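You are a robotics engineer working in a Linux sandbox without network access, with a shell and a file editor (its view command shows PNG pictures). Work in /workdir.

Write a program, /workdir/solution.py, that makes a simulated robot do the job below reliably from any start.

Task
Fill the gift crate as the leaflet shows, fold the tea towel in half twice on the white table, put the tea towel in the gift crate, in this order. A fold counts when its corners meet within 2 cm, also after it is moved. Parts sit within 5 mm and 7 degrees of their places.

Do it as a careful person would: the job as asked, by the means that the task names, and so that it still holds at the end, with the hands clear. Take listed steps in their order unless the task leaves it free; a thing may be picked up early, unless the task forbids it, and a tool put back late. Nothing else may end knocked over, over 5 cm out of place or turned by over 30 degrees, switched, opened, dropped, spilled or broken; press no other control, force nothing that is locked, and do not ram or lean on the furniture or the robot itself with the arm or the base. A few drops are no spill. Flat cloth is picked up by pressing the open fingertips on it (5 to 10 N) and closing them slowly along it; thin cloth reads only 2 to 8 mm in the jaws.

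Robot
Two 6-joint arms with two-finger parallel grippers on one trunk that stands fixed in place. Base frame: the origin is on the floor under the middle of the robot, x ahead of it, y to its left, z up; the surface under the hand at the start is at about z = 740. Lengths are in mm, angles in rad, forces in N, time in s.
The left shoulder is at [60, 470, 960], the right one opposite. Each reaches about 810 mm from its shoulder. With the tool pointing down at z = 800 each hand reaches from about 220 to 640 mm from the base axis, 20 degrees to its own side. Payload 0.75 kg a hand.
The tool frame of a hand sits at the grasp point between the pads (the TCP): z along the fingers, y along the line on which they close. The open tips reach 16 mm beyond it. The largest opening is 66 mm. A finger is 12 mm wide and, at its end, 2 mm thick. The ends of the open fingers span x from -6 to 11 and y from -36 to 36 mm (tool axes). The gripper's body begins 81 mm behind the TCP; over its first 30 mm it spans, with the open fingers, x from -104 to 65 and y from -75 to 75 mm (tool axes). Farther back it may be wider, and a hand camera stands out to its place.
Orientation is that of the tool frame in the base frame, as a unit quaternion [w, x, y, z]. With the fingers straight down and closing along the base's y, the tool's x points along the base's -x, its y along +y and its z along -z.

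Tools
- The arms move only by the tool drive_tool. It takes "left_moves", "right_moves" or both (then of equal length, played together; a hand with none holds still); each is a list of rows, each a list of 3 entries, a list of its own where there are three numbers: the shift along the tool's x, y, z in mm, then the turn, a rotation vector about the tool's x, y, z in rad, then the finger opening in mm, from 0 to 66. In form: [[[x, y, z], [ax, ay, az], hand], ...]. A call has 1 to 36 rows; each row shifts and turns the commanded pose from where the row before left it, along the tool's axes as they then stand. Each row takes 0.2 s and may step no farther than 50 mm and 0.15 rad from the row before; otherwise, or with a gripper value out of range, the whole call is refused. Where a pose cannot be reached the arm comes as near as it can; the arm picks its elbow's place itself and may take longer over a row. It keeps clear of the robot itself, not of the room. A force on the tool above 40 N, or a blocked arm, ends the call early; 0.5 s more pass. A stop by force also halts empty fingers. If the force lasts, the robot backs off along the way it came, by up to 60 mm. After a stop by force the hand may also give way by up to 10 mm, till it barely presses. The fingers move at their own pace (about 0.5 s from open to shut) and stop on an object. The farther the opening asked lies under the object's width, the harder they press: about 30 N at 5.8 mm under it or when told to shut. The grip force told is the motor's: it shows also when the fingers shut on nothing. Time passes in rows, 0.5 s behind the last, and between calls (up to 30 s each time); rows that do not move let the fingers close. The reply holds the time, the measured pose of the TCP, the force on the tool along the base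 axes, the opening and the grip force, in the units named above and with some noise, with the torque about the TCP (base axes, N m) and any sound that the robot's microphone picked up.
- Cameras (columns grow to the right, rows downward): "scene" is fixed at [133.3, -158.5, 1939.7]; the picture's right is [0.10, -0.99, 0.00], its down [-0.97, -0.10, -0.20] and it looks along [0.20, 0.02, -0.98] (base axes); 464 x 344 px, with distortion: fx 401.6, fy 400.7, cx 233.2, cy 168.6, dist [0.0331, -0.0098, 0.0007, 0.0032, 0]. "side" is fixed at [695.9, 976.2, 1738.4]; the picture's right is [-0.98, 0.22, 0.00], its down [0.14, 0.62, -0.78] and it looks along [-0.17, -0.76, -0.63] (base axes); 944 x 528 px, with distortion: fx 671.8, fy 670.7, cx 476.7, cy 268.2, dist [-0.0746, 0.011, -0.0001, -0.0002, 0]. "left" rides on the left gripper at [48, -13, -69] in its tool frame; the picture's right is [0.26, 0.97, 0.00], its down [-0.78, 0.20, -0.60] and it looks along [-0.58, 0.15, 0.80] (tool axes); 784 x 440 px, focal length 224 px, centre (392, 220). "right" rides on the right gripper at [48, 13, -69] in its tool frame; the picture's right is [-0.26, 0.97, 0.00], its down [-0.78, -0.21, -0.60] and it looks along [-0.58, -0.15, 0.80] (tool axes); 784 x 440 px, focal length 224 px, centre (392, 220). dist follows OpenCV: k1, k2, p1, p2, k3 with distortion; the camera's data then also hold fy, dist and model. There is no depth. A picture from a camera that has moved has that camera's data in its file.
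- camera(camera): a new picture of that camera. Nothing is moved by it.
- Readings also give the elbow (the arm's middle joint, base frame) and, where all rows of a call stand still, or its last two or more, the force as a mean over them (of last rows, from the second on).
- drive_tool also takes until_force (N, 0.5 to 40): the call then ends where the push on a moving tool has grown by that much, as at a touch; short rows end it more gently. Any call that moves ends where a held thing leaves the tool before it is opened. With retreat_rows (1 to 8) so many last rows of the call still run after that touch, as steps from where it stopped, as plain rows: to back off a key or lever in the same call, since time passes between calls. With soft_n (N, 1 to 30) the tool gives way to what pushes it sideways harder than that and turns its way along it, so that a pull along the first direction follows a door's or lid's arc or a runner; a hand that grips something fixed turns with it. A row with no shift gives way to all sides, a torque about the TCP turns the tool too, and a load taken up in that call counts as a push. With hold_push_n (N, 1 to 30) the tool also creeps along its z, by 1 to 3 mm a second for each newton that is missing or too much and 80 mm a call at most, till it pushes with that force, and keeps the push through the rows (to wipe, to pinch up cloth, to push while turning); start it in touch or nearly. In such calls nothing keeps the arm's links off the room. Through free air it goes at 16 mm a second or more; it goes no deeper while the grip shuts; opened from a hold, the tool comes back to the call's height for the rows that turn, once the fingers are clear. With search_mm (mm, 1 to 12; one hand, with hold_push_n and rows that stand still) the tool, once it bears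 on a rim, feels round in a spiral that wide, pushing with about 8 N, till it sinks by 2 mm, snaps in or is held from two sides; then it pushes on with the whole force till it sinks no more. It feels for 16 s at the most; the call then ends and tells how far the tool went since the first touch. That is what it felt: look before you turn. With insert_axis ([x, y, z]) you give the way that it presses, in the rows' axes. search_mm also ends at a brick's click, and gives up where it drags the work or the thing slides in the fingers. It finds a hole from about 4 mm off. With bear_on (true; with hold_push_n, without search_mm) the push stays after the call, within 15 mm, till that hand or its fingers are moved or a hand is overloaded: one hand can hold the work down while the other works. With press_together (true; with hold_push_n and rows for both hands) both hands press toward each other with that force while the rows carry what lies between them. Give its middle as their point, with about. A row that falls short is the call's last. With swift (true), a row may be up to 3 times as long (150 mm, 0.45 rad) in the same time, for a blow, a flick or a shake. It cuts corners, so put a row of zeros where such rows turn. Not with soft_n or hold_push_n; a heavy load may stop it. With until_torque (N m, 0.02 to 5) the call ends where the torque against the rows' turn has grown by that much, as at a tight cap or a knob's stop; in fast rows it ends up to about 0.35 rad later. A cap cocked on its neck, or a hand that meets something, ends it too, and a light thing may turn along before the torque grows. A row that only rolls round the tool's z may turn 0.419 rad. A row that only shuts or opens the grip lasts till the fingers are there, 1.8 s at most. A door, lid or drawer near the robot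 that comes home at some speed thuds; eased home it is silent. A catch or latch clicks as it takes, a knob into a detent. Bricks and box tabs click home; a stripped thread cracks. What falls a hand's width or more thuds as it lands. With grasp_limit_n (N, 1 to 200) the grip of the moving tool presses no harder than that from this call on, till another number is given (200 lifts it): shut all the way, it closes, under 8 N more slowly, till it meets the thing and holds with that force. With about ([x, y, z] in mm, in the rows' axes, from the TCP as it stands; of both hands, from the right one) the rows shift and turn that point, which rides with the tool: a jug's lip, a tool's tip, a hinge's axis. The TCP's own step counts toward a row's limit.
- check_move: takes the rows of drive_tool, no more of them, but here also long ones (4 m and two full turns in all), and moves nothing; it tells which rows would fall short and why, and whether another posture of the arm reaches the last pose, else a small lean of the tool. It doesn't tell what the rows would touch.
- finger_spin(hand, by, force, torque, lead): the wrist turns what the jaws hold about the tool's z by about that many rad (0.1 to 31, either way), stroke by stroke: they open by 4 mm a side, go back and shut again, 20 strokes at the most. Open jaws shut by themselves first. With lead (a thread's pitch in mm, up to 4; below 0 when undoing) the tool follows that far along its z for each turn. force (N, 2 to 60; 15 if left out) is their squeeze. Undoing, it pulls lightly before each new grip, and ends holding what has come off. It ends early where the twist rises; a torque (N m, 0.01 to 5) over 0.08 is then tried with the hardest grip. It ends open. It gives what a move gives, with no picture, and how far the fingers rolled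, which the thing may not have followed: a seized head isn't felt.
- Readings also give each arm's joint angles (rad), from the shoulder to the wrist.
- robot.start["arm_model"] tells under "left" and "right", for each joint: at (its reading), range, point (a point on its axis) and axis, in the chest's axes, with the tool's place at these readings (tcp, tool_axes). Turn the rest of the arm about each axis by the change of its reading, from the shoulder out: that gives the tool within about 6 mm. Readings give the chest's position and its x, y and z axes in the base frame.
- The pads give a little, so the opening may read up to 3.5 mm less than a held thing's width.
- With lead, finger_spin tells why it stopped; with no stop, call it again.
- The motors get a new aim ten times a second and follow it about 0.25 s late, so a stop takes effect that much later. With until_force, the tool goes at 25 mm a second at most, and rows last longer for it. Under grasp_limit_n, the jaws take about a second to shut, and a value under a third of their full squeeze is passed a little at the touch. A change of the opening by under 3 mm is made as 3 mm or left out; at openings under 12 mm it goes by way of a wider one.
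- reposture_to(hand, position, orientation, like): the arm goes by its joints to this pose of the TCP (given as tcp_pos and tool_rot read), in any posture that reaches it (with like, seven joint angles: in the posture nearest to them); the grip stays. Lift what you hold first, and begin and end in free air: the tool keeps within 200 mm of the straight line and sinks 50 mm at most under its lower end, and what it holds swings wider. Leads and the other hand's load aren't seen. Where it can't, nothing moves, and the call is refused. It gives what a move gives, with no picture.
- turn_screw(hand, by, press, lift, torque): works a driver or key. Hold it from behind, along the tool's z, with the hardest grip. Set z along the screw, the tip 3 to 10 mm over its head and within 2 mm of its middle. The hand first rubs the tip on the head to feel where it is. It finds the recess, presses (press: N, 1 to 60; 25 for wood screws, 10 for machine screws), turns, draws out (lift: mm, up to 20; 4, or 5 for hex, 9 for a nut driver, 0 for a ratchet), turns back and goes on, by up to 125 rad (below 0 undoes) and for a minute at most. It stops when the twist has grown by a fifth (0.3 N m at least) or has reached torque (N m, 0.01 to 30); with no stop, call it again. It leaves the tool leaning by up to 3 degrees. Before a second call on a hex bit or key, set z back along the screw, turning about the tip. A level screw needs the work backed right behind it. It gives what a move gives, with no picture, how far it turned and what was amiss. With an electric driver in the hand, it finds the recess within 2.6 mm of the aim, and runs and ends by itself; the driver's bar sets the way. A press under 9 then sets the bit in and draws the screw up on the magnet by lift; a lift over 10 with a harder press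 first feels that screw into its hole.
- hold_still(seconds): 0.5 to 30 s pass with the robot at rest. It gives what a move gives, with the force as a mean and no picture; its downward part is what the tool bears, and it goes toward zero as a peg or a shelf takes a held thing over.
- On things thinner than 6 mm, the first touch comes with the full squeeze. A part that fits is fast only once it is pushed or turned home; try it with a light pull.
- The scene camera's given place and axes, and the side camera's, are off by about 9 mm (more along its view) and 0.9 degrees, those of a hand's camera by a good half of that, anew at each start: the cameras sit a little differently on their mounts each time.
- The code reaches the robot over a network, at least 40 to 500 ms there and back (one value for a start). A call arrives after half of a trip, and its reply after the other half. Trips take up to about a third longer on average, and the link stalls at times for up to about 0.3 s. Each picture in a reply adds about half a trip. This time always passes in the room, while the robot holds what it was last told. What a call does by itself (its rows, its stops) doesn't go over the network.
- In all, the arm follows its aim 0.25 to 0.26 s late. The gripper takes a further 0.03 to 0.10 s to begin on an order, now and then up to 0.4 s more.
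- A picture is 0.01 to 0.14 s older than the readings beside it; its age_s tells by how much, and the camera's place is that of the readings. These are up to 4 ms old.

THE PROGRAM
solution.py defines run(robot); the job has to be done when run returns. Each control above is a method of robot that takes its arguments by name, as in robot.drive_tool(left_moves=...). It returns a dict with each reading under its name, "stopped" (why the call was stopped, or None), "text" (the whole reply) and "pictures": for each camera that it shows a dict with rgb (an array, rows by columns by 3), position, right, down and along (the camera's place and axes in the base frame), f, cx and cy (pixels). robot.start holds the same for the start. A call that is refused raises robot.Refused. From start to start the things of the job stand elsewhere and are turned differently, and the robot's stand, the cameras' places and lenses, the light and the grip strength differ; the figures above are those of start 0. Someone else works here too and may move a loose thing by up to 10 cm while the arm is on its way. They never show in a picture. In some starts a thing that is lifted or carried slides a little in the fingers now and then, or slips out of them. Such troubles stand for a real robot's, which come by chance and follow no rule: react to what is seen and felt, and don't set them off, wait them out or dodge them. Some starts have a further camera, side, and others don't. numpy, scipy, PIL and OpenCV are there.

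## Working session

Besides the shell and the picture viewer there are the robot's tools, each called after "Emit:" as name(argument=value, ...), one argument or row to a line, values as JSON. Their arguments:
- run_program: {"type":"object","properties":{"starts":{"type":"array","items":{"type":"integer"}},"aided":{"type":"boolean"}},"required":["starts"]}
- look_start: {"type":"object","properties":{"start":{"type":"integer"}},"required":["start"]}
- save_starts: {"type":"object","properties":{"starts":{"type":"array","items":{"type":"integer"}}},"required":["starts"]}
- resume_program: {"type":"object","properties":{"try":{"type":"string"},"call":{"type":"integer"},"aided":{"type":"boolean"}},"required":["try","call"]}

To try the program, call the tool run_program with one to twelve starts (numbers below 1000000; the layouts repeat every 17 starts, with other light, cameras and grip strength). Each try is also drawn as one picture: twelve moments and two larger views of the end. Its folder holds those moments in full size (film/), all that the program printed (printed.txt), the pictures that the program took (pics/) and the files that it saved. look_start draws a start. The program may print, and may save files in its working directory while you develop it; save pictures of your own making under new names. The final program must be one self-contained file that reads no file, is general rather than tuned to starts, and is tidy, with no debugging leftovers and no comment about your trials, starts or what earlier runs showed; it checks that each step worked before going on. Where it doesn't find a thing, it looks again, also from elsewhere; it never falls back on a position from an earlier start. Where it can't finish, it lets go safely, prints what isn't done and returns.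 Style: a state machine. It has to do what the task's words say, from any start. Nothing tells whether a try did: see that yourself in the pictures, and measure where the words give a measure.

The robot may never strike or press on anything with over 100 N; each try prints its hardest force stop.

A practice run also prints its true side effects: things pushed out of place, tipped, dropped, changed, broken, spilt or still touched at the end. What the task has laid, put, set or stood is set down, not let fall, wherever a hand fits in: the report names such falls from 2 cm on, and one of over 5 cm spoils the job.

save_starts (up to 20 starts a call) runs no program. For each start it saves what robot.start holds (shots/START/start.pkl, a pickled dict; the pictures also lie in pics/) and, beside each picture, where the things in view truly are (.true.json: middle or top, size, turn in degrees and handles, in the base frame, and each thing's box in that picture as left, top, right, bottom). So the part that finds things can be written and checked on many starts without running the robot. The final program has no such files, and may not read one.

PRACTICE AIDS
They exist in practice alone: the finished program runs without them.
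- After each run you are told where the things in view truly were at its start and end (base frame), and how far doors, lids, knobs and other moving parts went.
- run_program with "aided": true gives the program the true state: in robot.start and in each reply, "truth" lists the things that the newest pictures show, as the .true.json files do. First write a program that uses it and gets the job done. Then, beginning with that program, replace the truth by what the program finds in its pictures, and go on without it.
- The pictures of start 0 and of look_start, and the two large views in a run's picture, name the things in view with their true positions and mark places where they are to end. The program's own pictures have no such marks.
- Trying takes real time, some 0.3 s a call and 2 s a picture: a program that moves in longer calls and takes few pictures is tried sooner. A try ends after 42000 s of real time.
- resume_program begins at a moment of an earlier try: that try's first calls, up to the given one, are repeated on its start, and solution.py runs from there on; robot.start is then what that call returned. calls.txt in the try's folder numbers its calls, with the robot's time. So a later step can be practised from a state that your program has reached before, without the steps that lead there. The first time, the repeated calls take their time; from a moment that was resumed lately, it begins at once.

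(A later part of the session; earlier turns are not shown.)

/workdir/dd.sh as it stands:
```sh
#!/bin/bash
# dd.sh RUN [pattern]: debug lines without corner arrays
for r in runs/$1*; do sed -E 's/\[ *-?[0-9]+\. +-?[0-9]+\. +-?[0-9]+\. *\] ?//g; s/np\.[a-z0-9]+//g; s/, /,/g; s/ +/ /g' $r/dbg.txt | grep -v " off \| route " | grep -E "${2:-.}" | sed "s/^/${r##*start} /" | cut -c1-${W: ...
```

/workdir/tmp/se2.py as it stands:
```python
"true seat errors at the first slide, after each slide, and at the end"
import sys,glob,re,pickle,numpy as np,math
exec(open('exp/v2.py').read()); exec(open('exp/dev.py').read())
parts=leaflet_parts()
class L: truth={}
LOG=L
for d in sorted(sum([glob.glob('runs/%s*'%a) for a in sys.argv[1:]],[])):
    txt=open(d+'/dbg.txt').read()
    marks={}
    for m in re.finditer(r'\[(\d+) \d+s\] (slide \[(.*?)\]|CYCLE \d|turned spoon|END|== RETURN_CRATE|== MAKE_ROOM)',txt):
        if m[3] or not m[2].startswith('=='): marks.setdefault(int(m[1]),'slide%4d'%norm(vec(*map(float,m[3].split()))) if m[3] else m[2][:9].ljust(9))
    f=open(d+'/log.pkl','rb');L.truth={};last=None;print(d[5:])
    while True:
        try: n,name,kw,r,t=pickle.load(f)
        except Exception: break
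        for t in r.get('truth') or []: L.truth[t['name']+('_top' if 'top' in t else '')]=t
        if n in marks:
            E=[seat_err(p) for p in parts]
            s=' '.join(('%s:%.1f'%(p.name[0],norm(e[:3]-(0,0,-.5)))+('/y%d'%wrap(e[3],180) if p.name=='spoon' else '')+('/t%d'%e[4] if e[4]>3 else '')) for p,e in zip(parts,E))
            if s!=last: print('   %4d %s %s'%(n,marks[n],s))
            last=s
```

```bash
cd /workdir; cat src/f_plan.py | sed -n 1,221p; cat tmp/far.py
```

```text
# --------------------------------------------------------------------------
# The parts of the crate as the leaflet shows them, and the ways to hold them
# --------------------------------------------------------------------------

ROUND = [level((0, 0, 0), k * math.pi / 12) for k in range(24)]
QUARTERS, TWOFOLD = ROUND[::6], ROUND[::12]


class Grip:
    """A tool pose in a part's frame, with the fingertips `depth` beyond a point of the part."""

    def __init__(self, point, yaw, lean, width, cost=0.0, final=True, depth=6.0):
        R = downward(yaw * DEG, lean * DEG)
        self.tool = pose(point - R @ (TIP - depth * UP), R)
        self.width, self.cost, self.final = width, cost, final
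        self.wide, self.ajar = min(OPEN, width + 30), width + 7
        self.scrapes = False  # whether the fingertips go down to the table

    def fits(self, width):
        return max(self.width - 4.5, 1.2) < width < self.width + 1.3


def lying_grips(model, points, yaws, width, depth):
    """Grips for a part that lies on its side, at points above the table under its middle."""
    grips = [Grip(point, yaw, lean, width, 2 + abs(lean - 15) / 30, False, depth)
             for point, yaw, lean in itertools.product(points, yaws, (-15, 10, 35, 52))]
    for grip in grips:
        grip.tool, grip.wide, grip.scrapes = inv(model.lying) @ grip.tool, min(OPEN, width + 22), model.high[1] < 15
    return grips


class Part:
    """`home` is its place in the crate, reached from `entry` mm above; `turns` leave it looking the same."""

    def __init__(self, name, model, home, entry, turns, grips, wobble=0.012):
        self.name, self.model, self.entry, self.turns = name, model, entry, turns
        self.wobble = wobble  # how far it may lean in its place
        self.home = pose(at_height(home, Crate.FLOOR))
        self.grips = [grip for grip in grips if clearance(hand(grip.width + 4), grip.tool, [(model, pose())]) > 0.5]
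        self.pose = None  # where it stands, if that is known
        self.last = None  # where it was before it went astray
        self.finds = []  # where it has been found since
        self.arm = self.grip = self.in_hand = None
        self.packed, self.checked, self.retries = False, False, 0


def leaflet_parts():
    """The divider first, then the jars, then the spoon and the dipper."""
    leans = (-15, 0, 15, 25, 35, 45)
    divider = [Grip((x, 0, 31), 0, lean, 6, abs(lean - 10) / 30 - x / 6, depth=4) for lean in leans for x in (0, -30)]
    divider += [Grip((x, 0, 28), 0, lean, 6, abs(x) / 30, final=False) for x, lean in
                [*itertools.product((-55, -70, -85), (35, 45, 55)), (-100, 25), (70, -35), (85, -20), (100, 0)]]
    jar = [Grip((0, 0, z), 0, lean, 44, abs(lean - 10) / 30 + z / 20) for lean in leans[1:] + (55,) for z in (42, 50)]
    jar += [Grip((0, 0, 50), 0, lean, 44, lean / 10, final=False, depth=4) for lean in (65, 74)]
    shaft = [(47, 45), (47, 55), (47, 65), (49, 75), (53, 55), (53, 65), (55, 82)]
    spoon = [Grip((0, 0, 92), 0, lean, 4, abs(lean - 30) / 20) for lean in leans]
    spoon += [Grip((0, 0, 90), 90, lean, 20, 5 + abs(lean - 25) / 30) for lean in leans]
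    spoon += [Grip((0, 0, z), yaw, lean, 7, 1 + abs(yaw - 90) / 60, depth=8) for z, lean in shaft for yaw in range(0, 180, 15)]
    dipper = [Grip((0, 0, 88), 0, lean, 19, abs(lean - 30) / 20) for lean in leans]
    dipper += [Grip((0, 0, z), 0, lean, 7, 1.0, final=False, depth=8) for z, lean in shaft]
    divider += lying_grips(DIVIDER, [(x, 0, 3) for x in (-75, 0, 75)], (0, 180), 42, 2)
    jar += lying_grips(JARS["red"], [(0, 0, 22.5)], (90, -90), 44, 7)
    spoon += lying_grips(SPOON, [(0, y, 3.5) for y in (15, -5, 35)], (90, -90), 7, 2.5)
    dipper += lying_grips(DIPPER, [(0, 5, 6.5), (0, 30, 5)], (90, -90), 7, 4.5)
    return ([Part("divider", DIVIDER, (0, Crate.SLOT), 34, TWOFOLD, divider)]
            + [Part(colour + " jar", JARS[colour], bay, 42, ROUND, jar) for colour, bay in Crate.BAYS.items()]
            + [Part("spoon", SPOON, Crate.SOCKETS["spoon"], 28, TWOFOLD, spoon, 0.04),
               Part("dipper", DIPPER, Crate.SOCKETS["dipper"], 28, ROUND, dipper, 0.04)])


# --------------------------------------------------------------------------
# Choosing grips and ways that keep clear of everything
# --------------------------------------------------------------------------

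# The table, the robot's own stand, the wall and its shelf.
ROOM = Solid(box((100, -1100, 600), (900, 600, TABLE)), box((-200, -800, 600), (160, 800, 852)),
             box((815, -1100, 600), (950, 1100, 1500)), box((470, -1100, 1380), (950, 1100, 1500)))
STAND = Solid(box((-200, -800, 600), (165, 800, 865)))
MEETINGS = [vec(400, 0, 880), vec(360, -50, 880), vec(360, 50, 880)]


def backed(T, distance):
    return shifted(T, -distance * T[:3, 2])


def reachable(arm, T, d):
    """T shifted by d, or by as much of it as is in reach."""
    ends = [shifted(T, share * d) for share in (1, 0.7, 0.4)]
    return next((end for end in ends if arm.strain(end) < math.inf), ends[-1])


def cheapest(options):
    """The option whose first entry, its cost, is least."""
    return min(options, key=lambda option: option[0], default=(math.inf, None))


def access(arm, part, T, grip, opening, obstacles, heap=()):
    """The cost of the easiest way to reach a part at T with a grip, and the part's pose turned to suit it.

    The hand keeps clear of the obstacles, and if it can, of the heap of cloth.
    """
    options = []
    for turned in (T @ turn for turn in part.turns):
        tool = turned @ grip.tool
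        cost = arm.strain(tool)
        if cost < math.inf and apply(tool, hand(opening).points)[:, 2].min() > TABLE - 4 and apply(tool, PALM)[:, 2].min() > TABLE + 7:
            cost += (arm.strain(shifted(tool, (part.entry + 20) * UP)) + arm.strain(backed(tool, 50))) / 3
            options.append((cost + grip.cost, turned))
    best = (math.inf, None)
    for cost, turned in sorted(options, key=lambda option: option[0]):
        if cost >= best[0]:
            break
        tool = turned @ grip.tool
        stages = [(opening, tool), (opening, backed(tool, 25)), (OPEN, backed(tool, 65))]
        stages += [(grip.width, shifted(tool, height * UP)) for height in (0, 20, 40)]
        room = min(clearance(hand(width), place, obstacles, 12) for width, place in stages)
        if room > 1:
            buried = ramp(clearance(hand(opening), tool, heap, 10), 10, -20)
            best = cheapest([best, (cost + 4 * ramp(room, 12, 1) ** 2 + 8 * buried, turned)])
    return best


def accesses(arm, part, T, obstacles, heap, placing):
    """(cost, grip, turned pose) for each grip with which the part can be picked at T, or placed there."""
    found = [(*access(arm, part, T, grip, grip.ajar if placing else grip.wide, obstacles, heap), grip)
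             for grip in part.grips if grip.final or not placing]
    return sorted(((cost, grip, turned) for cost, turned, grip in found if cost < math.inf), key=lambda o: o[0])


def meeting(part, giver, held, taker, grip):
    """The cost of passing the part from the grip `held` to `grip`, its pose for that, and the taker's turn."""
    best = (math.inf, None, None)
    tilts = [(0, pose())] + [(1.5, pose(R=rot(0.8 * np.cross(UP, held.tool[:3, 2]))))] * int(abs(held.tool[2, 2]) < 0.6)
    places = [(cost + giver.strain(T @ held.tool) + giver.strain(backed(T @ held.tool, 50)) / 3, T)
              for cost, tilt in tilts for T in (pose(point) @ turn @ tilt for point in MEETINGS for turn in ROUND)]
    places = [(cost, T) for cost, T in places if cost < 3 and (T @ held.tool)[2, 2] < 0.05]
    for turn in part.turns[::2 if part.turns is ROUND else 1]:
        tool = turn @ grip.tool
        room = min(clearance(hand(grip.wide), backed(tool, coming), [(hand(held.wide), backed(held.tool, leaving))])
                   for coming, leaving in ((50, 0), (0, 0), (0, 25), (0, 50)))
        if room > 12:
            crowding = 3 * ramp(room, 30, 12) ** 2
            best = cheapest([best] + [(crowding + cost + taker.strain(T @ tool) + taker.strain(backed(T @ tool, 60)) / 3,
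                                       T, turn) for cost, T in places if crowding + cost < best[0]])
    return best


def handover(part, giver, picks, taker, placings):
    """The cheapest (cost, pick, placing, meeting pose, turn) that joins a pick with a placing."""
    best = (math.inf, None)
    pairs = sorted(itertools.product(picks, placings), key=lambda pair: pair[0][0] + pair[1][0])
    for pick, placing in pairs:
        if pick[0] + placing[0] + 1.5 >= best[0]:
            break
        if norm(apply(pick[1].tool, TIP) - apply(placing[1].tool, TIP)) > 25:
            cost, T, turn = meeting(part, giver, pick[1], taker, placing[1])
            best = cheapest([best, (cost + pick[0] + placing[0], pick, placing, T, turn)])
    return best


def route(arm, T, opening, load, obstacles):
    """A path to T, lifted as far as is needed to pass the obstacles. `load` is the part in the hand."""
    shape = hand(round(max(arm.width, opening)))

    def room(tool):
        carried = [(shape, tool)] + ([] if load is None else [(load.model, tool @ load.in_hand)])
        return np.array([min(clearance(*body, [obstacle], 22) for body in carried) for obstacle in obstacles])

    def raised(tool, z):
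        inward = unit(at_height(arm.shoulder - tool[:3, 3], 0))
        lifted = [shifted(tool, (z - tool[2, 3]) * (UP + slope * inward)) for slope in (0, 0.4, 1)]
        return next((above for above in lifted if z > tool[2, 3] and arm.strain(above) < math.inf), tool)
    start = arm.goal
    enough, options = np.minimum(room(start), room(T)) - 2, []
    for lift in (0, 25, 50, 85, 130, 200):
        z = min(start[2, 3], T[2, 3]) + lift
        stops = [start, raised(start, z), raised(T, z), T]
        least = np.min([room(tool) for A, B in zip(stops, stops[1:]) for tool in arm.between(A, B, 30)], 0)
        lack = (np.maximum(enough - least, 0) * (1 + 9 * ramp(least, 12, 0))).sum()
        options.append((lack + lift / 12, stops))
        if lack < 2:
            break
    dbg('  route', arm.side, [round(o[0]) for o in options]) if len(options) > 1 else 0  # DEV
    stops, path = cheapest(options)[1], Path(arm).open(opening)
    for A, B in zip(stops, stops[1:]):
        if A is not B:
            path.swing(B, 100 if load is None else 60)
    return path


def side_look(arm, tool, obstacles):
    """A pose from which the hand's camera sees what lies between the fingertips at `tool` from one side."""
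    def cost(T):
        return arm.strain(T) + 20 * ramp(clearance(hand(OPEN), T, obstacles), 25, 5)
    poses = [backed(tool @ pose(TIP, rot(angle * EX)) @ pose(-TIP), 95) for angle in (-0.55, 0.55)]
    least, T = cheapest((cost(T), T) for T in poses)
    return T if least < 12 else None


def overhead(arm, point, height):
    """A pose from which the hand's camera looks straight down on a point, with the fingers out of the way."""
    options, way = [], heading(point - arm.shoulder)
    for yaw, lean in itertools.product(np.arange(-6, 7) * 0.4, np.arange(-0.3, 0.8, 0.1)):
        R = downward(way + yaw, lean, way)
        T = pose(point + height * UP - R @ arm.camera[:3, 3], R)
        options.append((arm.strain(T) + 30 * (R[2, 0] - 0.24) ** 2 + 3 * R[2, 1] ** 2, T))
    cost, T = cheapest(options)
    return T if cost < 9 else gaze(arm, point, height)


def gaze(arm, point, distance, yaw=0.0, lean=0.25):
    """A pose from which the hand's camera sees a point past the fingers; yaw counts from the arm's own way."""
    options, way = [], heading(point - arm.shoulder)
    for more_lean, less_yaw in itertools.product((0, 0.15, -0.15, 0.3, 0.45, 0.6, 0.75), (1, 0.5, 0)):
        R = downward(way + yaw * less_yaw, lean + more_lean)
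        T = pose(point - R @ (vec(48, 0, -69) + distance * unit((-0.2, 0, 1))), R)
        options.append((arm.strain(T) + 3 * abs(more_lean) + 2 * (1 - less_yaw) + 9 * ramp(T[2, 3], 880, 840), T))
    cost, T = cheapest(options)
    return T if cost < 9 or distance > 700 else gaze(arm, point, distance + 60, yaw, lean)
exec(open('exp/v2.py').read()); exec(open('exp/dev.py').read())
def dbg(*a): pass
class RB:
    Refused=type("R",(Exception,),{})
r=RB();r.start,th=load(0);job=Job(r);b=job.bench
b.marks[CRATE]=b.survey.landmark(level((394,-293,740),-89*DEG));b.edges=(270,445)
p=[p for p in b.parts if 'yellow' in p.name][0];g=[p for p in b.parts if 'green' in p.name][0];g.pose=level((739,-212,740))
for xy in ((804,-391),(780,-391),(830,-391),(810,-250),(790,-150),(800,-560)):
    p.pose=level((*xy,740));w=job.packer.ways(b.right,p,p.pose)
    print(xy,round(norm((p.pose[:3,3]-b.right.shoulder)[:2])),[(round(c,1),gs(gr)) for c,gr,T in w])
```

```bash
cd /workdir; W=150 ./dd.sh 061_start378 'verify (red|purple|yellow|green)|NOT SEATED|TROUBLE|== (RETURN|MAKE|INSPECT|CHECK_STOWED)|STOP' | tail -42; W=170 ./dd.sh 061_start385 'slide|NOT SEATED|TROUBLE|GIVE|turn.* spoon|found' | sed -E 's/\[\(.*//' | head -30; python tmp/se2.py 061 2>&1 | tail -30
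```

```text
378 [981 1546s] == INSPECT_PART
378 [985 1552s] == RETURN_CRATE
378 [1005 1591s] == INSPECT_PART
378 [1009 1597s] == INSPECT_PART
378 [1013 1603s] verify red jar right 12 0.25 [ 8.2 6.5 -6.7 -0.2 0.2 -0. ] true [-0.9 -2.1 -0.5 50. 0. ]
378 [1013 1603s] verify red jar right 3 0.0 [ 8.2 6.5 -6.7 -0.2 0.2 -0. ] true [-0.9 -2.1 -0.5 50. 0. ]
378 [1015 1605s] verify red jar right 12 0.26 [ 8. 6.5 -6.6 -0.2 0.2 -0. ] true [-0.9 -2.1 -0.5 50. 0. ]
378 [1015 1605s] verify red jar right 3 0.0 [ 8. 6.5 -6.6 -0.2 0.2 -0. ] true [-0.9 -2.1 -0.5 50. 0. ]
378 [1015 1605s] verify red jar right 13 0.3 [ 7.7 5.9 -6.9 -0.2 0.2 -0. ] true [-0.9 -2.1 -0.5 50. 0. ]
378 [1017 1608s] verify red jar right 1 0.0 [0. 0. 0. 0. 0. 0.] true [-0.9 -2.1 -0.5 50. 0. ]
378 [1017 1608s] verify red jar right 16 0.48 [-3.3 0.7 -2.1 0. -0.2 0. ] true [-0.9 -2.1 -0.5 50. 0. ]
378 [1017 1608s] verify red jar right 0 0.0 [-3.3 0.7 -2.1 0. -0.2 0. ] true [-0.9 -2.1 -0.5 50. 0. ]
378 [1017 1608s] NOT SEATED
378 [1042 1645s] verify red jar right 9 0.64 [-5.6 -3.5 5. 0.1 -0.1 -0. ] true [ -0.8 0.9 -0.5 -54. 0. ]
378 [1042 1645s] == INSPECT_PART
378 [1046 1650s] verify red jar right 12 0.42 [ 4.8 7. -5.6 -0.2 0.1 -0. ] true [ -0.8 0.9 -0.5 -54. 0. ]
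378 [1046 1650s] verify red jar right 4 0.0 [ 4.8 7. -5.6 -0.2 0.1 -0. ] true [ -0.8 0.9 -0.5 -54. 0. ]
378 [1048 1652s] verify red jar right 12 0.41 [ 4.7 7. -5.6 -0.2 0.1 -0. ] true [ -0.8 0.9 -0.5 -54. 0. ]
378 [1048 1652s] verify red jar right 4 0.0 [ 4.7 7. -5.6 -0.2 0.1 -0. ] true [ -0.8 0.9 -0.5 -54. 0. ]
378 [1048 1652s] verify red jar right 18 0.64 [ -0.7 -2.7 -12. -0.2 0.1 -0. ] true [ -0.8 0.9 -0.5 -54. 0. ]
378 [1050 1654s] verify red jar right 1 0.0 [0. 0. 0. 0. 0. 0.] true [ -0.8 0.9 -0.5 -54. 0. ]
378 [1050 1654s] verify red jar right 16 0.6 [-2.5 -0.2 -0.7 0. -0.1 -0. ] true [ -0.8 0.9 -0.5 -54. 0. ]
378 [1050 1654s] verify red jar right 0 0.0 [-2.5 -0.2 -0.7 0. -0.1 -0. ] true [ -0.8 0.9 -0.5 -54. 0. ]
378 [1050 1654s] NOT SEATED
378 [1050 1654s] TROUBLE INSPECT_PART it does not sit in its place [('inspect_part',2097)]
378 [1053 1654s] == INSPECT_PART
378 [1057 1660s] verify purple jar right 8 0.89 [ 0.1 0.4 -0.1 0. 0. -0. ] true [ 0.7 0.9 -0.5 1. 0. ]
378 [1057 1660s] verify purple jar right 4 0.0 [ 0.1 0.4 -0.1 0. 0. -0. ] true [ 0.7 0.9 -0.5 1. 0. ]
378 [1059 1662s] verify purple jar right 8 0.89 [ 0.1 0.4 -0.1 0. 0. -0. ] true [ 0.7 0.9 -0.5 1. 0. ]
378 [1059 1662s] verify purple jar right 4 0.0 [ 0.1 0.4 -0.1 0. 0. -0. ] true [ 0.7 0.9 -0.5 1. 0. ]
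378 [1059 1662s] verify purple jar right 13 0.95 [-0.2 0.7 -0.3 -0. 0. 0. ] true [ 0.7 0.9 -0.5 1. 0. ]
378 [1059 1662s] == INSPECT_PART
378 [1063 1667s] verify yellow jar right 8 0.71 [ 0.9 0.1 -0.2 -0. 0. -0. ] true [ 1.3 1. -0.5 53. 0. ]
378 [1063 1667s] verify yellow jar right 4 0.0 [ 0.9 0.1 -0.2 -0. 0. -0. ] true [ 1.3 1. -0.5 53. 0. ]
378 [1065 1670s] verify yellow jar right 8 0.71 [ 0.8 0.1 -0.2 -0. 0. -0. ] true [ 1.3 1. -0.5 53. 0. ]
378 [1065 1670s] verify yellow jar right 4 0.0 [ 0.8 0.1 -0.2 -0. 0. -0. ] true [ 1.3 1. -0.5 53. 0. ]
378 [1065 1670s] verify yellow jar right 12 0.85 [ 0.5 1.2 0. -0. -0. 0. ] true [ 1.3 1. -0.5 53. 0. ]
378 [1065 1670s] == INSPECT_PART
378 [1069 1674s] verify green jar right 6 0.81 [-1.5 -0.8 0.7 0. -0. 0. ] true [ -0.7 -0.9 -0.5 -61. 0. ]
378 [1069 1674s] verify green jar right 18 0.93 [-1. -1.1 -0.2 0.1 0.2 0. ] true [ -0.7 -0.9 -0.5 -61. 0. ]
378 [1069 1674s] == INSPECT_PART
378 [1073 1680s] == INSPECT_PART
385 [341 377s] slide [ 0. -179.88 0. ] 87.65 [418.0,-194.0,760.0]
385 [352 407s] slide [-1.64 -5.43 0. ] 87.65 [419.0,-367.0,760.0]
385 [352 407s] turn spoon True [ 2.4 -0.9 0.1 62. 4. ]
385 [358 415s] turned spoon [ 0.4 -1. 0.1 0. 1. ]
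385 [371 430s] NOT SEATED
385 [371 430s] TROUBLE PICK no hand can take it 
385 [439 511s] found red jar 0.43 [ 16.1 1. -18.5 0. 98.7 39. ]
385 [439 511s] TROUBLE PICK no hand can take it 
385 [492 572s] TROUBLE FIND_PART it is nowhere to be seen 
385 [550 636s] TROUBLE FIND_PART it is nowhere to be seen 
385 [613 705s] found red jar 0.59 [ 9.2 1.3 11.3 0. 96.6 39. ]
385 [613 705s] TROUBLE PICK no hand can take it 
385 [676 776s] TROUBLE FIND_PART it is nowhere to be seen 
385 [739 844s] found red jar 0.59 [-33. 3.9 -17.2 0. 90. 39. ]
385 [739 844s] TROUBLE PICK no hand can take it 
385 [770 879s] found red jar 0.3 [-5. 14.6 2.5 -0. 3.3 39. ]
385 [772 884s] TROUBLE PICK it is not where it was 
385 [775 884s] GIVE UP in step PICK it is not where it was
385 [783 893s] NOT SEATED
385 [785 899s] TROUBLE PICK it is not where it was 
385 [833 949s] TROUBLE FIND_PART it is nowhere to be seen 
385 [881 999s] TROUBLE FIND_PART it is nowhere to be seen 
385 [929 1050s] TROUBLE FIND_PART it is nowhere to be seen 
385 [977 1100s] TROUBLE FIND_PART it is nowhere to be seen 
385 [1025 1150s] TROUBLE FIND_PART it is nowhere to be seen 
385 [1073 1200s] TROUBLE FIND_PART it is nowhere to be seen 
385 [1121 1250s] TROUBLE FIND_PART it is nowhere to be seen 
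385 [1124 1250s] GIVE UP in step FIND_PART it is nowhere to be seen
385 [1132 1258s] NOT SEATED
385 [1381 1632s] TROUBLE CHECK_STOWED again 
    530 slide 118 d:55.9/t90 r:2.1 p:1.0 y:1.8 g:0.6 s:1.4/y-1 d:3.0/t4
    540 slide   0 d:52.7/t89 r:1.9 p:0.7 y:1.4 g:4.5 s:1.3/y0 d:1.9/t4
    546 turned sp d:52.7/t89 r:1.9 p:0.7 y:1.4 g:4.5 s:2.9/y1 d:1.9/t4
    744 CYCLE 1   d:52.7/t89 r:1.1 p:0.7 y:1.4 g:1.0 s:0.9/y1 d:1.9/t4
    952 CYCLE 2   d:52.7/t90 r:1.1 p:0.7 y:1.4 g:1.0 s:0.9/y1 d:1.9/t4
   1291 slide 101 d:52.3/t89 r:1.1 p:0.7 y:1.4 g:1.0 s:0.9/y1 d:1.9/t4
   1301 slide   4 d:51.3/t89 r:2.3 p:1.0 y:1.5 g:0.9 s:0.7/y1 d:3.5/t4
061_start387
    429 CYCLE 1   d:1.1 r:1.5 p:0.4 y:0.9 g:0.9 s:1.0/y-1 d:2.6/t4
061_start388
   1359 CYCLE 1   d:674.6/t90 r:130.6 p:289.6 y:114.3 g:358.1 s:1.0/y1 d:982.4/t35
   1418 CYCLE 2   d:674.6/t90 r:130.6 p:289.6 y:114.3 g:358.1 s:1.0/y1 d:1406.9/t85
061_start389
    939 slide 213 d:0.5 r:2.8 p:1.9 y:1.4 g:2.8 s:14.7/y-26/t53 d:2.8
    951 slide   5 d:1.2 r:5.0 p:1.2 y:1.3 g:0.9 s:15.8/y-46/t57 d:3.5/t4
   1024 CYCLE 1   d:1.3 r:2.0 p:1.8 y:1.3 g:0.9 s:28.9/y-44/t61 d:2.8/t4
   1265 CYCLE 2   d:1.3 r:2.0 p:1.8 y:1.3 g:0.9 s:28.5/y-44/t61 d:2.8/t4
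   1573 slide 190 d:1.3 r:1.7 p:1.8 y:1.3 g:0.9 s:29.0/y-45/t61 d:2.3/t4
   1584 slide   5 d:0.5 r:2.0 p:1.2 y:1.4 g:0.9 s:28.5/y-42/t61 d:1.4/t4
   1590 turned sp d:0.5 r:2.0 p:1.2 y:1.4 g:0.9 s:28.5/y-42/t61 d:2.0
061_start390
    312 slide 113 d:0.9 r:1.5 p:2.9 y:1.8 g:0.6 s:0.9/y0 d:2.0
    322 slide   1 d:1.2 r:4.3 p:3.0 y:2.0 g:0.7 s:1.4/y2 d:1.3
    328 turned sp d:1.2 r:4.3 p:3.0 y:2.0 g:0.7 s:2.1/y0 d:1.3
    399 CYCLE 1   d:1.1 r:2.9 p:2.4 y:1.1 g:1.5 s:1.5/y-1 d:3.4/t4
    739 CYCLE 2   d:1.1 r:2.9 p:2.4 y:1.7 g:1.5 s:1.5/y-1 d:3.4/t4
   1197 slide  98 d:1.1 r:2.9 p:2.4 y:1.7 g:1.9 s:1.5/y-1 d:3.9/t4
   1207 slide   1 d:1.1 r:3.0 p:2.9 y:0.9 g:6.5 s:1.0/y0 d:3.3/t4
   1213 turned sp d:1.1 r:3.0 p:2.9 y:0.9 g:6.5 s:1.7/y0 d:3.3/t4
   1275 END       d:1.1 r:3.0 p:2.9 y:0.9 g:0.9 s:1.7/y0 d:3.3/t4
```

```bash
cd /workdir; sed -n 1,150p src/c_arm.py; sed -n '/def run/,/def look/p' src/d_rig.py; grep -n "TIP =\|PALM =\|PADS =" src/*.py; grep -A3 "^564\|^ *56[2-4] " runs/061_start386/calls.txt | head; python tmp/lg.py 061_start386 562-564 | cut -c1-400
```

```text
# --------------------------------------------------------------------------
# The arms: kinematics, shape, and the error between reading and true pose
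# --------------------------------------------------------------------------

OPEN = 66.0
TIP = vec(3, 0, 16)  # middle of the fingertips in the tool frame
PADS = pose(TIP - 6 * UP)  # where the pads bear on a rigid thing
FLANGE = np.array([[0.0, 0, 1], [0, 1, 0], [-1, 0, 0]])

# One finger in the tool frame, y counted from its pad: straight edges and convex parts.
FINGER_EDGES = [((-2.1, 0.33, 14.7), (-23.6, 6.3, -44.7)), ((7.0, 0.1, 17.95), (-0.2, 0.0, 17.7)),
                ((14.9, 14.75, -12.0), (8.9, 2.35, 17.2)), ((8.0, 2.2, -21.9), (11.3, 4.2, -39.6)),
                ((11.5, 5.9, -50.95), (2.0, 6.2, -50.75))]
FINGER_PARTS = [
    [(8, 0, 18), (-1, 0, 18), (9, 2, 17), (-1, 2, 17), (15, 15, -12), (-12, 15, -12),
     (19, 4, -37), (20, 24, -37), (-26, 7, -50), (-26, 25, -50)],
    [(x, y, z) for x, z in ((20, -36), (28, -44), (30, -50), (19, -80), (-26, -50), (-26, -80)) for y in (5, 27)]]
# The rest of the hand: rail, housing, camera and wrist.
PALM_PARTS = [box((-32, -75, -111), (24, 75, -81)),
              [(x, y, z) for x, z in ((-104, -97), (-114, -119), (-68, -138), (-32, -134), (-32, -108))
               for y in (-25, 25)],
              box((24, -22, -92), (65, 22, -68)), box((-38, -38, -220), (38, 38, -111))]
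PALM = np.vstack(PALM_PARTS)

# Joint zeros, place and tilt of the arm's foot, and the camera's seat: how far each may be off.
ARM_SPREAD = np.r_[vec(0.8, 0.7, 0.7, 2.5, 1.8, 2.5) * DEG, 7, 7, 7, vec(0.15, 0.15) * DEG,
                   3.5, 3.5, 3.5, vec(0.35, 0.35, 0.35) * DEG]
# How far each joint trails its command, and what a stretched arm adds to that.
FRICTION = vec(2.4, 4.0, 6.6, 3.0, 4.0, 1.8) / 1000
STRETCH_FRICTION = vec(0, 9.7, 0, 0, 0, 0) / 1000
STRETCH_SAG = vec(0, 17, 11, 0, 0, 0) / 1000


class Arm:
    def __init__(self, side, start):
        model = start["arm_model"][side]
        self.side = side
        self.outward = 1 if side == "left" else -1
        self.signs = vec(-self.outward, 1, 1, -self.outward, 1, -self.outward)
        points = np.array(model["point"])
        self.shoulder = points[1] + start["chest position"]
        self.upper, self.fore = norm(points[3] - points[1]), norm(points[5] - points[3])
        self.length = norm(model["tcp"] - points[5])
        self.limits = np.delete(np.array(model["range"]), 2, 0)
        at = np.delete(model["at"], 2) * self.signs
        elbow = points[3] - points[1]
        self.crook = math.atan2(elbow @ toward(at[0]), elbow[2]) - at[1]
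        self.error = np.zeros(len(ARM_SPREAD))
        self.read(start)
        self.seat = inv(self.reading) @ camera_pose(start["pictures"][side])
        self.opening = min(self.width, OPEN)
        self.rest()

    def rest(self):
        """Take it that the arm is told to stay where it is."""
        self.command, self.aim = self.reading, self.solve(self.reading)
        self.trim, self.play = np.zeros(6), np.zeros(6)

    def read(self, reply):
        w, x, y, z = reply[self.side + "_tool_rot"]
        self.reading = pose(reply[self.side + "_tcp_pos"], Rotation.from_quat([x, y, z, w]).as_matrix())
        self.joints = np.delete(reply[self.side + "_joint angles"], 2) * self.signs
        self.force = np.array(reply[self.side + "_force"])
        self.width, self.grasp = reply[self.side + "_width"], reply[self.side + "_grasp_force"]

    def links(self, q):
        """Elbow, wrist and tool pose for joint angles."""
        R = rot(q[0] * UP)
        elbow = self.shoulder + R @ rot((q[1] + self.crook) * EY)[:, 2] * self.upper
        R = R @ rot((q[1] + q[2] - math.pi / 2) * EY)
        wrist = elbow + R[:, 0] * self.fore
        R = R @ rot(q[3] * EX) @ rot(q[4] * EY)
        return elbow, wrist, pose(wrist + R[:, 0] * self.length, R @ rot(q[5] * EX) @ FLANGE)

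    def solve(self, T):
        """Joint angles for a tool pose as it is read, or for the nearest one in reach."""
        w = T[:3, 3] - T[:3, 2] * self.length - self.shoulder
        d, rise = min(max(norm(w), 100), self.upper + self.fore - 1), math.asin(w[2] / norm(w))
        lift = rise + math.acos((self.upper ** 2 + d * d - self.fore ** 2) / (2 * self.upper * d))
        pitch = math.acos((self.fore ** 2 + d * d - self.upper ** 2) / (2 * self.fore * d)) - rise
        M = (rot(heading(w) * UP) @ rot(pitch * EY)).T @ T[:3, :3] @ FLANGE.T
        return vec(heading(w), math.pi / 2 - lift - self.crook, pitch + lift + self.crook,
                   math.atan2(M[1, 0], -M[2, 0]), math.acos(min(1, M[0, 0])), math.atan2(M[0, 1], M[0, 2]))

    def foot(self, error):
        return pose(self.shoulder) @ twist(np.r_[error[6:11], 0]) @ pose(-self.shoulder)

    def deviation(self, q, error):
        """The motion that takes the pose read at these joint angles to the true one."""
        return self.foot(error) @ self.links(q + error[:6])[2] @ inv(self.links(q)[2])

    def joints_for(self, T):
        """The joint readings with which the tool is truly at T."""
        return self.solve(inv(self.foot(self.error)) @ T) - self.error[:6]

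    def pose_at(self, q):
        return self.foot(self.error) @ self.links(q + self.error[:6])[2]

    def strain(self, T):
        """How awkward it is to hold the tool at T; infinite where it is out of easy reach."""
        spare = self.upper + self.fore - norm(T[:3, 3] - T[:3, 2] * self.length - self.shoulder - self.error[6:9])
        if not 8 < spare < 470:
            return math.inf
        q = self.joints_for(T)
        if q[4] < 0.22 or (q < self.limits[:, 0] + 0.04).any() or (q > self.limits[:, 1] - 0.04).any():
            return math.inf
        return 3 * ramp(spare, 90, 8) ** 2 + 2 * ramp(q[4], 0.7, 0.22) ** 2 + (q[3] / 2) ** 2 + (q[5] / 3) ** 4

    def between(self, A, B, step, eased=False):
        """Poses after A up to B, about `step` mm apart, with the joints turning evenly and no hump on the way."""
        q0, q1 = self.joints_for(A), self.joints_for(B)

        def at(s):
            T = self.pose_at(q0 + (q1 - q0) * s)
            return shifted(T, (A[2, 3] + (B[2, 3] - A[2, 3]) * s - T[2, 3]) * UP)
        track = [at(s) for s in np.linspace(0, 1, 7)]
        effort = 6 * max(max(norm(g[:3]), 300 * norm(g[3:])) for g in map(gap, track, track[1:]))
        pace = np.ones(math.ceil(effort / step + 0.01))
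        pace = np.r_[0.4, pace, 0.4] if eased else pace
        return [at(s) for s in pace.cumsum() / pace.sum()]

    @property
    def pose(self):
        return self.deviation(self.joints, self.error) @ self.reading

    @property
    def goal(self):
        """The true pose that the arm was last sent to."""
        return self.pose_at(self.aim)

    @property
    def camera(self):
        return nudged(self.seat, self.error[11:])

    def parts(self):
        """Convex parts of the whole arm as it stands."""
        elbow, wrist, _ = self.links(self.joints)
        cube, T = box((-36,) * 3, (36,) * 3), self.pose
        return ([apply(T, part) for part in fingers(FINGER_PARTS, self.width) + PALM_PARTS]
                + [np.vstack([elbow + cube, end + cube]) for end in (wrist, self.shoulder)])


def fingers(shapes, width):
    """Shapes of one finger, placed for both fingers at an opening."""
    return [(np.array(shape) + EY * width / 2) * (1, side, 1) for side in (-1, 1) for shape in shapes]


@functools.lru_cache(None)
    def run(self, *paths):
        """Play paths together. Returns None, or why they were stopped; the paths then keep the rows that are left."""
        paths = [path for path in paths if path.rows]
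        total = max((len(path.rows) for path in paths), default=0)
        for first in range(0, total, 36):
            moves, swift, states = {}, False, {}
            for path in paths:
                rows = [path.rows[min(i, len(path.rows) - 1)] for i in range(first, min(first + 36, total))]
                steps = [inv(before) @ row[0] for before, row in zip([path.arm.command] + [row[0] for row in rows], rows)]
                steps = [(step[:3, 3], rotvec(step[:3, :3])) for step in steps]
                swift |= any(norm(shift) > 49.9 or norm(turn) > 0.149 for shift, turn in steps)
                moves[path.arm.side + "_moves"] = [[np.round(shift, 4).tolist(), np.round(turn, 6).tolist(), row[1]]
                                                   for (shift, turn), row in zip(steps, rows)]
                states[path.arm] = rows[-1]
            try:
                reply = self.robot.drive_tool(**moves, **({"swift": True} if swift else {}))
            except self.robot.Refused as refusal:
                return f"the move is refused ({refusal})"
            for arm, state in states.items():
                arm.command, arm.opening, arm.aim, arm.trim, arm.play = state
            for arm in self.arms:
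                arm.read(reply)
            if reply["stopped"]:
                dbg('STOP', reply["stopped"])  # DEV
                row = re.search(r"row (\d+)", reply["stopped"])
                for path in paths:
                    path.arm.rest()
                    path.rows = path.rows[first + (int(row[1]) - 1 if row else 36):] or path.rows[-1:]
                return reply["stopped"]
            if "out of reach" in reply["text"]:
                dbg('STOP', re.search(".*out of reach.*", reply["text"])[0])  # DEV
                for path in paths:
                    path.arm.rest()
                    with contextlib.suppress(self.robot.Refused):
                        self.align(path.arm)
                if any(norm(gap(path.end, path.arm.pose)[:3]) > 20 for path in paths):
                    return "it is out of reach"
        return None

    def align(self, arm):
        """Send the arm to where it is by an absolute pose, so that its commanded pose is known."""
        x, y, z, w = Rotation.from_matrix(arm.reading[:3, :3]).as_quat()
        like = np.insert(arm.joints * arm.signs, 2, 0)
        reply = self.robot.reposture_to(hand=arm.side, position=arm.reading[:3, 3].tolist(),
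                                        orientation=[w, x, y, z], like=like.tolist())
        arm.rest()
        arm.read(reply)

    def settle(self, *arms, within=1.5, tries=2):
        """Make up for sag and friction until the arms stand at their goals."""
        for _ in range(tries):
            dbg('   off', *[g6(gap(arm.goal, arm.pose)) for arm in arms])  # DEV
            astray = [arm for arm in arms if norm(gap(arm.pose, arm.goal) * (1, 1, 0.5, 50, 50, 100)) > within]
            if not astray:
                return
            self.move(*(Path(arm).correct().wait(1) for arm in astray))

    def move(self, *paths):
        stopped = self.run(*paths)
        if stopped:
            raise Trouble(stopped)
src/c_arm.py:8:TIP = vec(3, 0, 16)  # middle of the fingertips in the tool frame
src/c_arm.py:9:PADS = pose(TIP - 6 * UP)  # where the pads bear on a rigid thing
src/c_arm.py:25:PALM = np.vstack(PALM_PARTS)
562 807.0 s drive_tool
563 807.2 s camera
564 809.1 s drive_tool
565 810.0 s reposture_to
566 810.2 s camera
567 815.7 s camera
562 drive_tool {'right_moves': [66.0, 66.0, 66.0, 66.0, 66.0], 'swift': True} -> 807.0 None [(65.5, 0.1, [0.3, 0.7, 0.0]), (65.8, 0.2, [-3.1, -1.3, -1.5])]
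564 drive_tool {'right_moves': [66.0, 66.0, 66.0, 66.0, 66.0, 66.0], 'swift': True} -> 809.1 None [(65.5, 0.1, [1.2, -1.0, 0.1]), (65.8, 0.0, [2.6, 2.6, 0.7])]
```

```bash
cd /workdir; ls; wc -l src/*; cat build.sh; cat e.sh; cat exp/full.py
```

```text
__pycache__
build.sh
d.sh
dd.sh
e.sh
ed.py
exp
lib0.py
pics
runs
shots
show.py
solution.py
src
start0
tmp
   177 src/a_geom.py
   240 src/b_view.py
   217 src/c_arm.py
   213 src/d_rig.py
   247 src/e_models.py
   221 src/f_plan.py
   280 src/g_bench.py
   567 src/h_fill.py
   972 src/i_towel.py
   116 src/j_job.py
  3250 total
#!/bin/bash
# build.sh -> final solution (drops lines marked "# DEV"); build.sh exp/a.py ... -> dev build with logger
cd /workdir
if [ $# -eq 0 ]; then cat src/*.py | grep -v '# DEV$' > solution.py; else cat src/*.py exp/dev.py "$@" exp/logger.py > solution.py; fi
python3 -c "import solution"
#!/bin/bash
cd /workdir; (echo "from ed import *"; cat) > tmp/e.py; PYTHONPATH=.:$PYTHONPATH python3 tmp/e.py

import os
K = int((os.getcwd().split('start') + ['0'])[1] or 0)
def tune(n):
    return
    TUNE['peel'] = 20 * ((K + n) % 3); dbg('TUNE', TUNE)
_give_up = Job.give_up
def run(robot):
    def go():
        job = Job(robot)
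        def give_up(reason):
            dbg('GIVE UP', reason)
            p = job.packer.part
            if p is None or job.state is State.SURVEY: return _give_up(job, reason)
            with contextlib.suppress(Trouble):
                if p.arm: job.packer.put_away(p)
            p.arm, p.packed, p.checked, job.state = None, True, True, State.NEXT_PART; job.run()
        job.give_up = give_up
        job.run()
    guarded(go)
```

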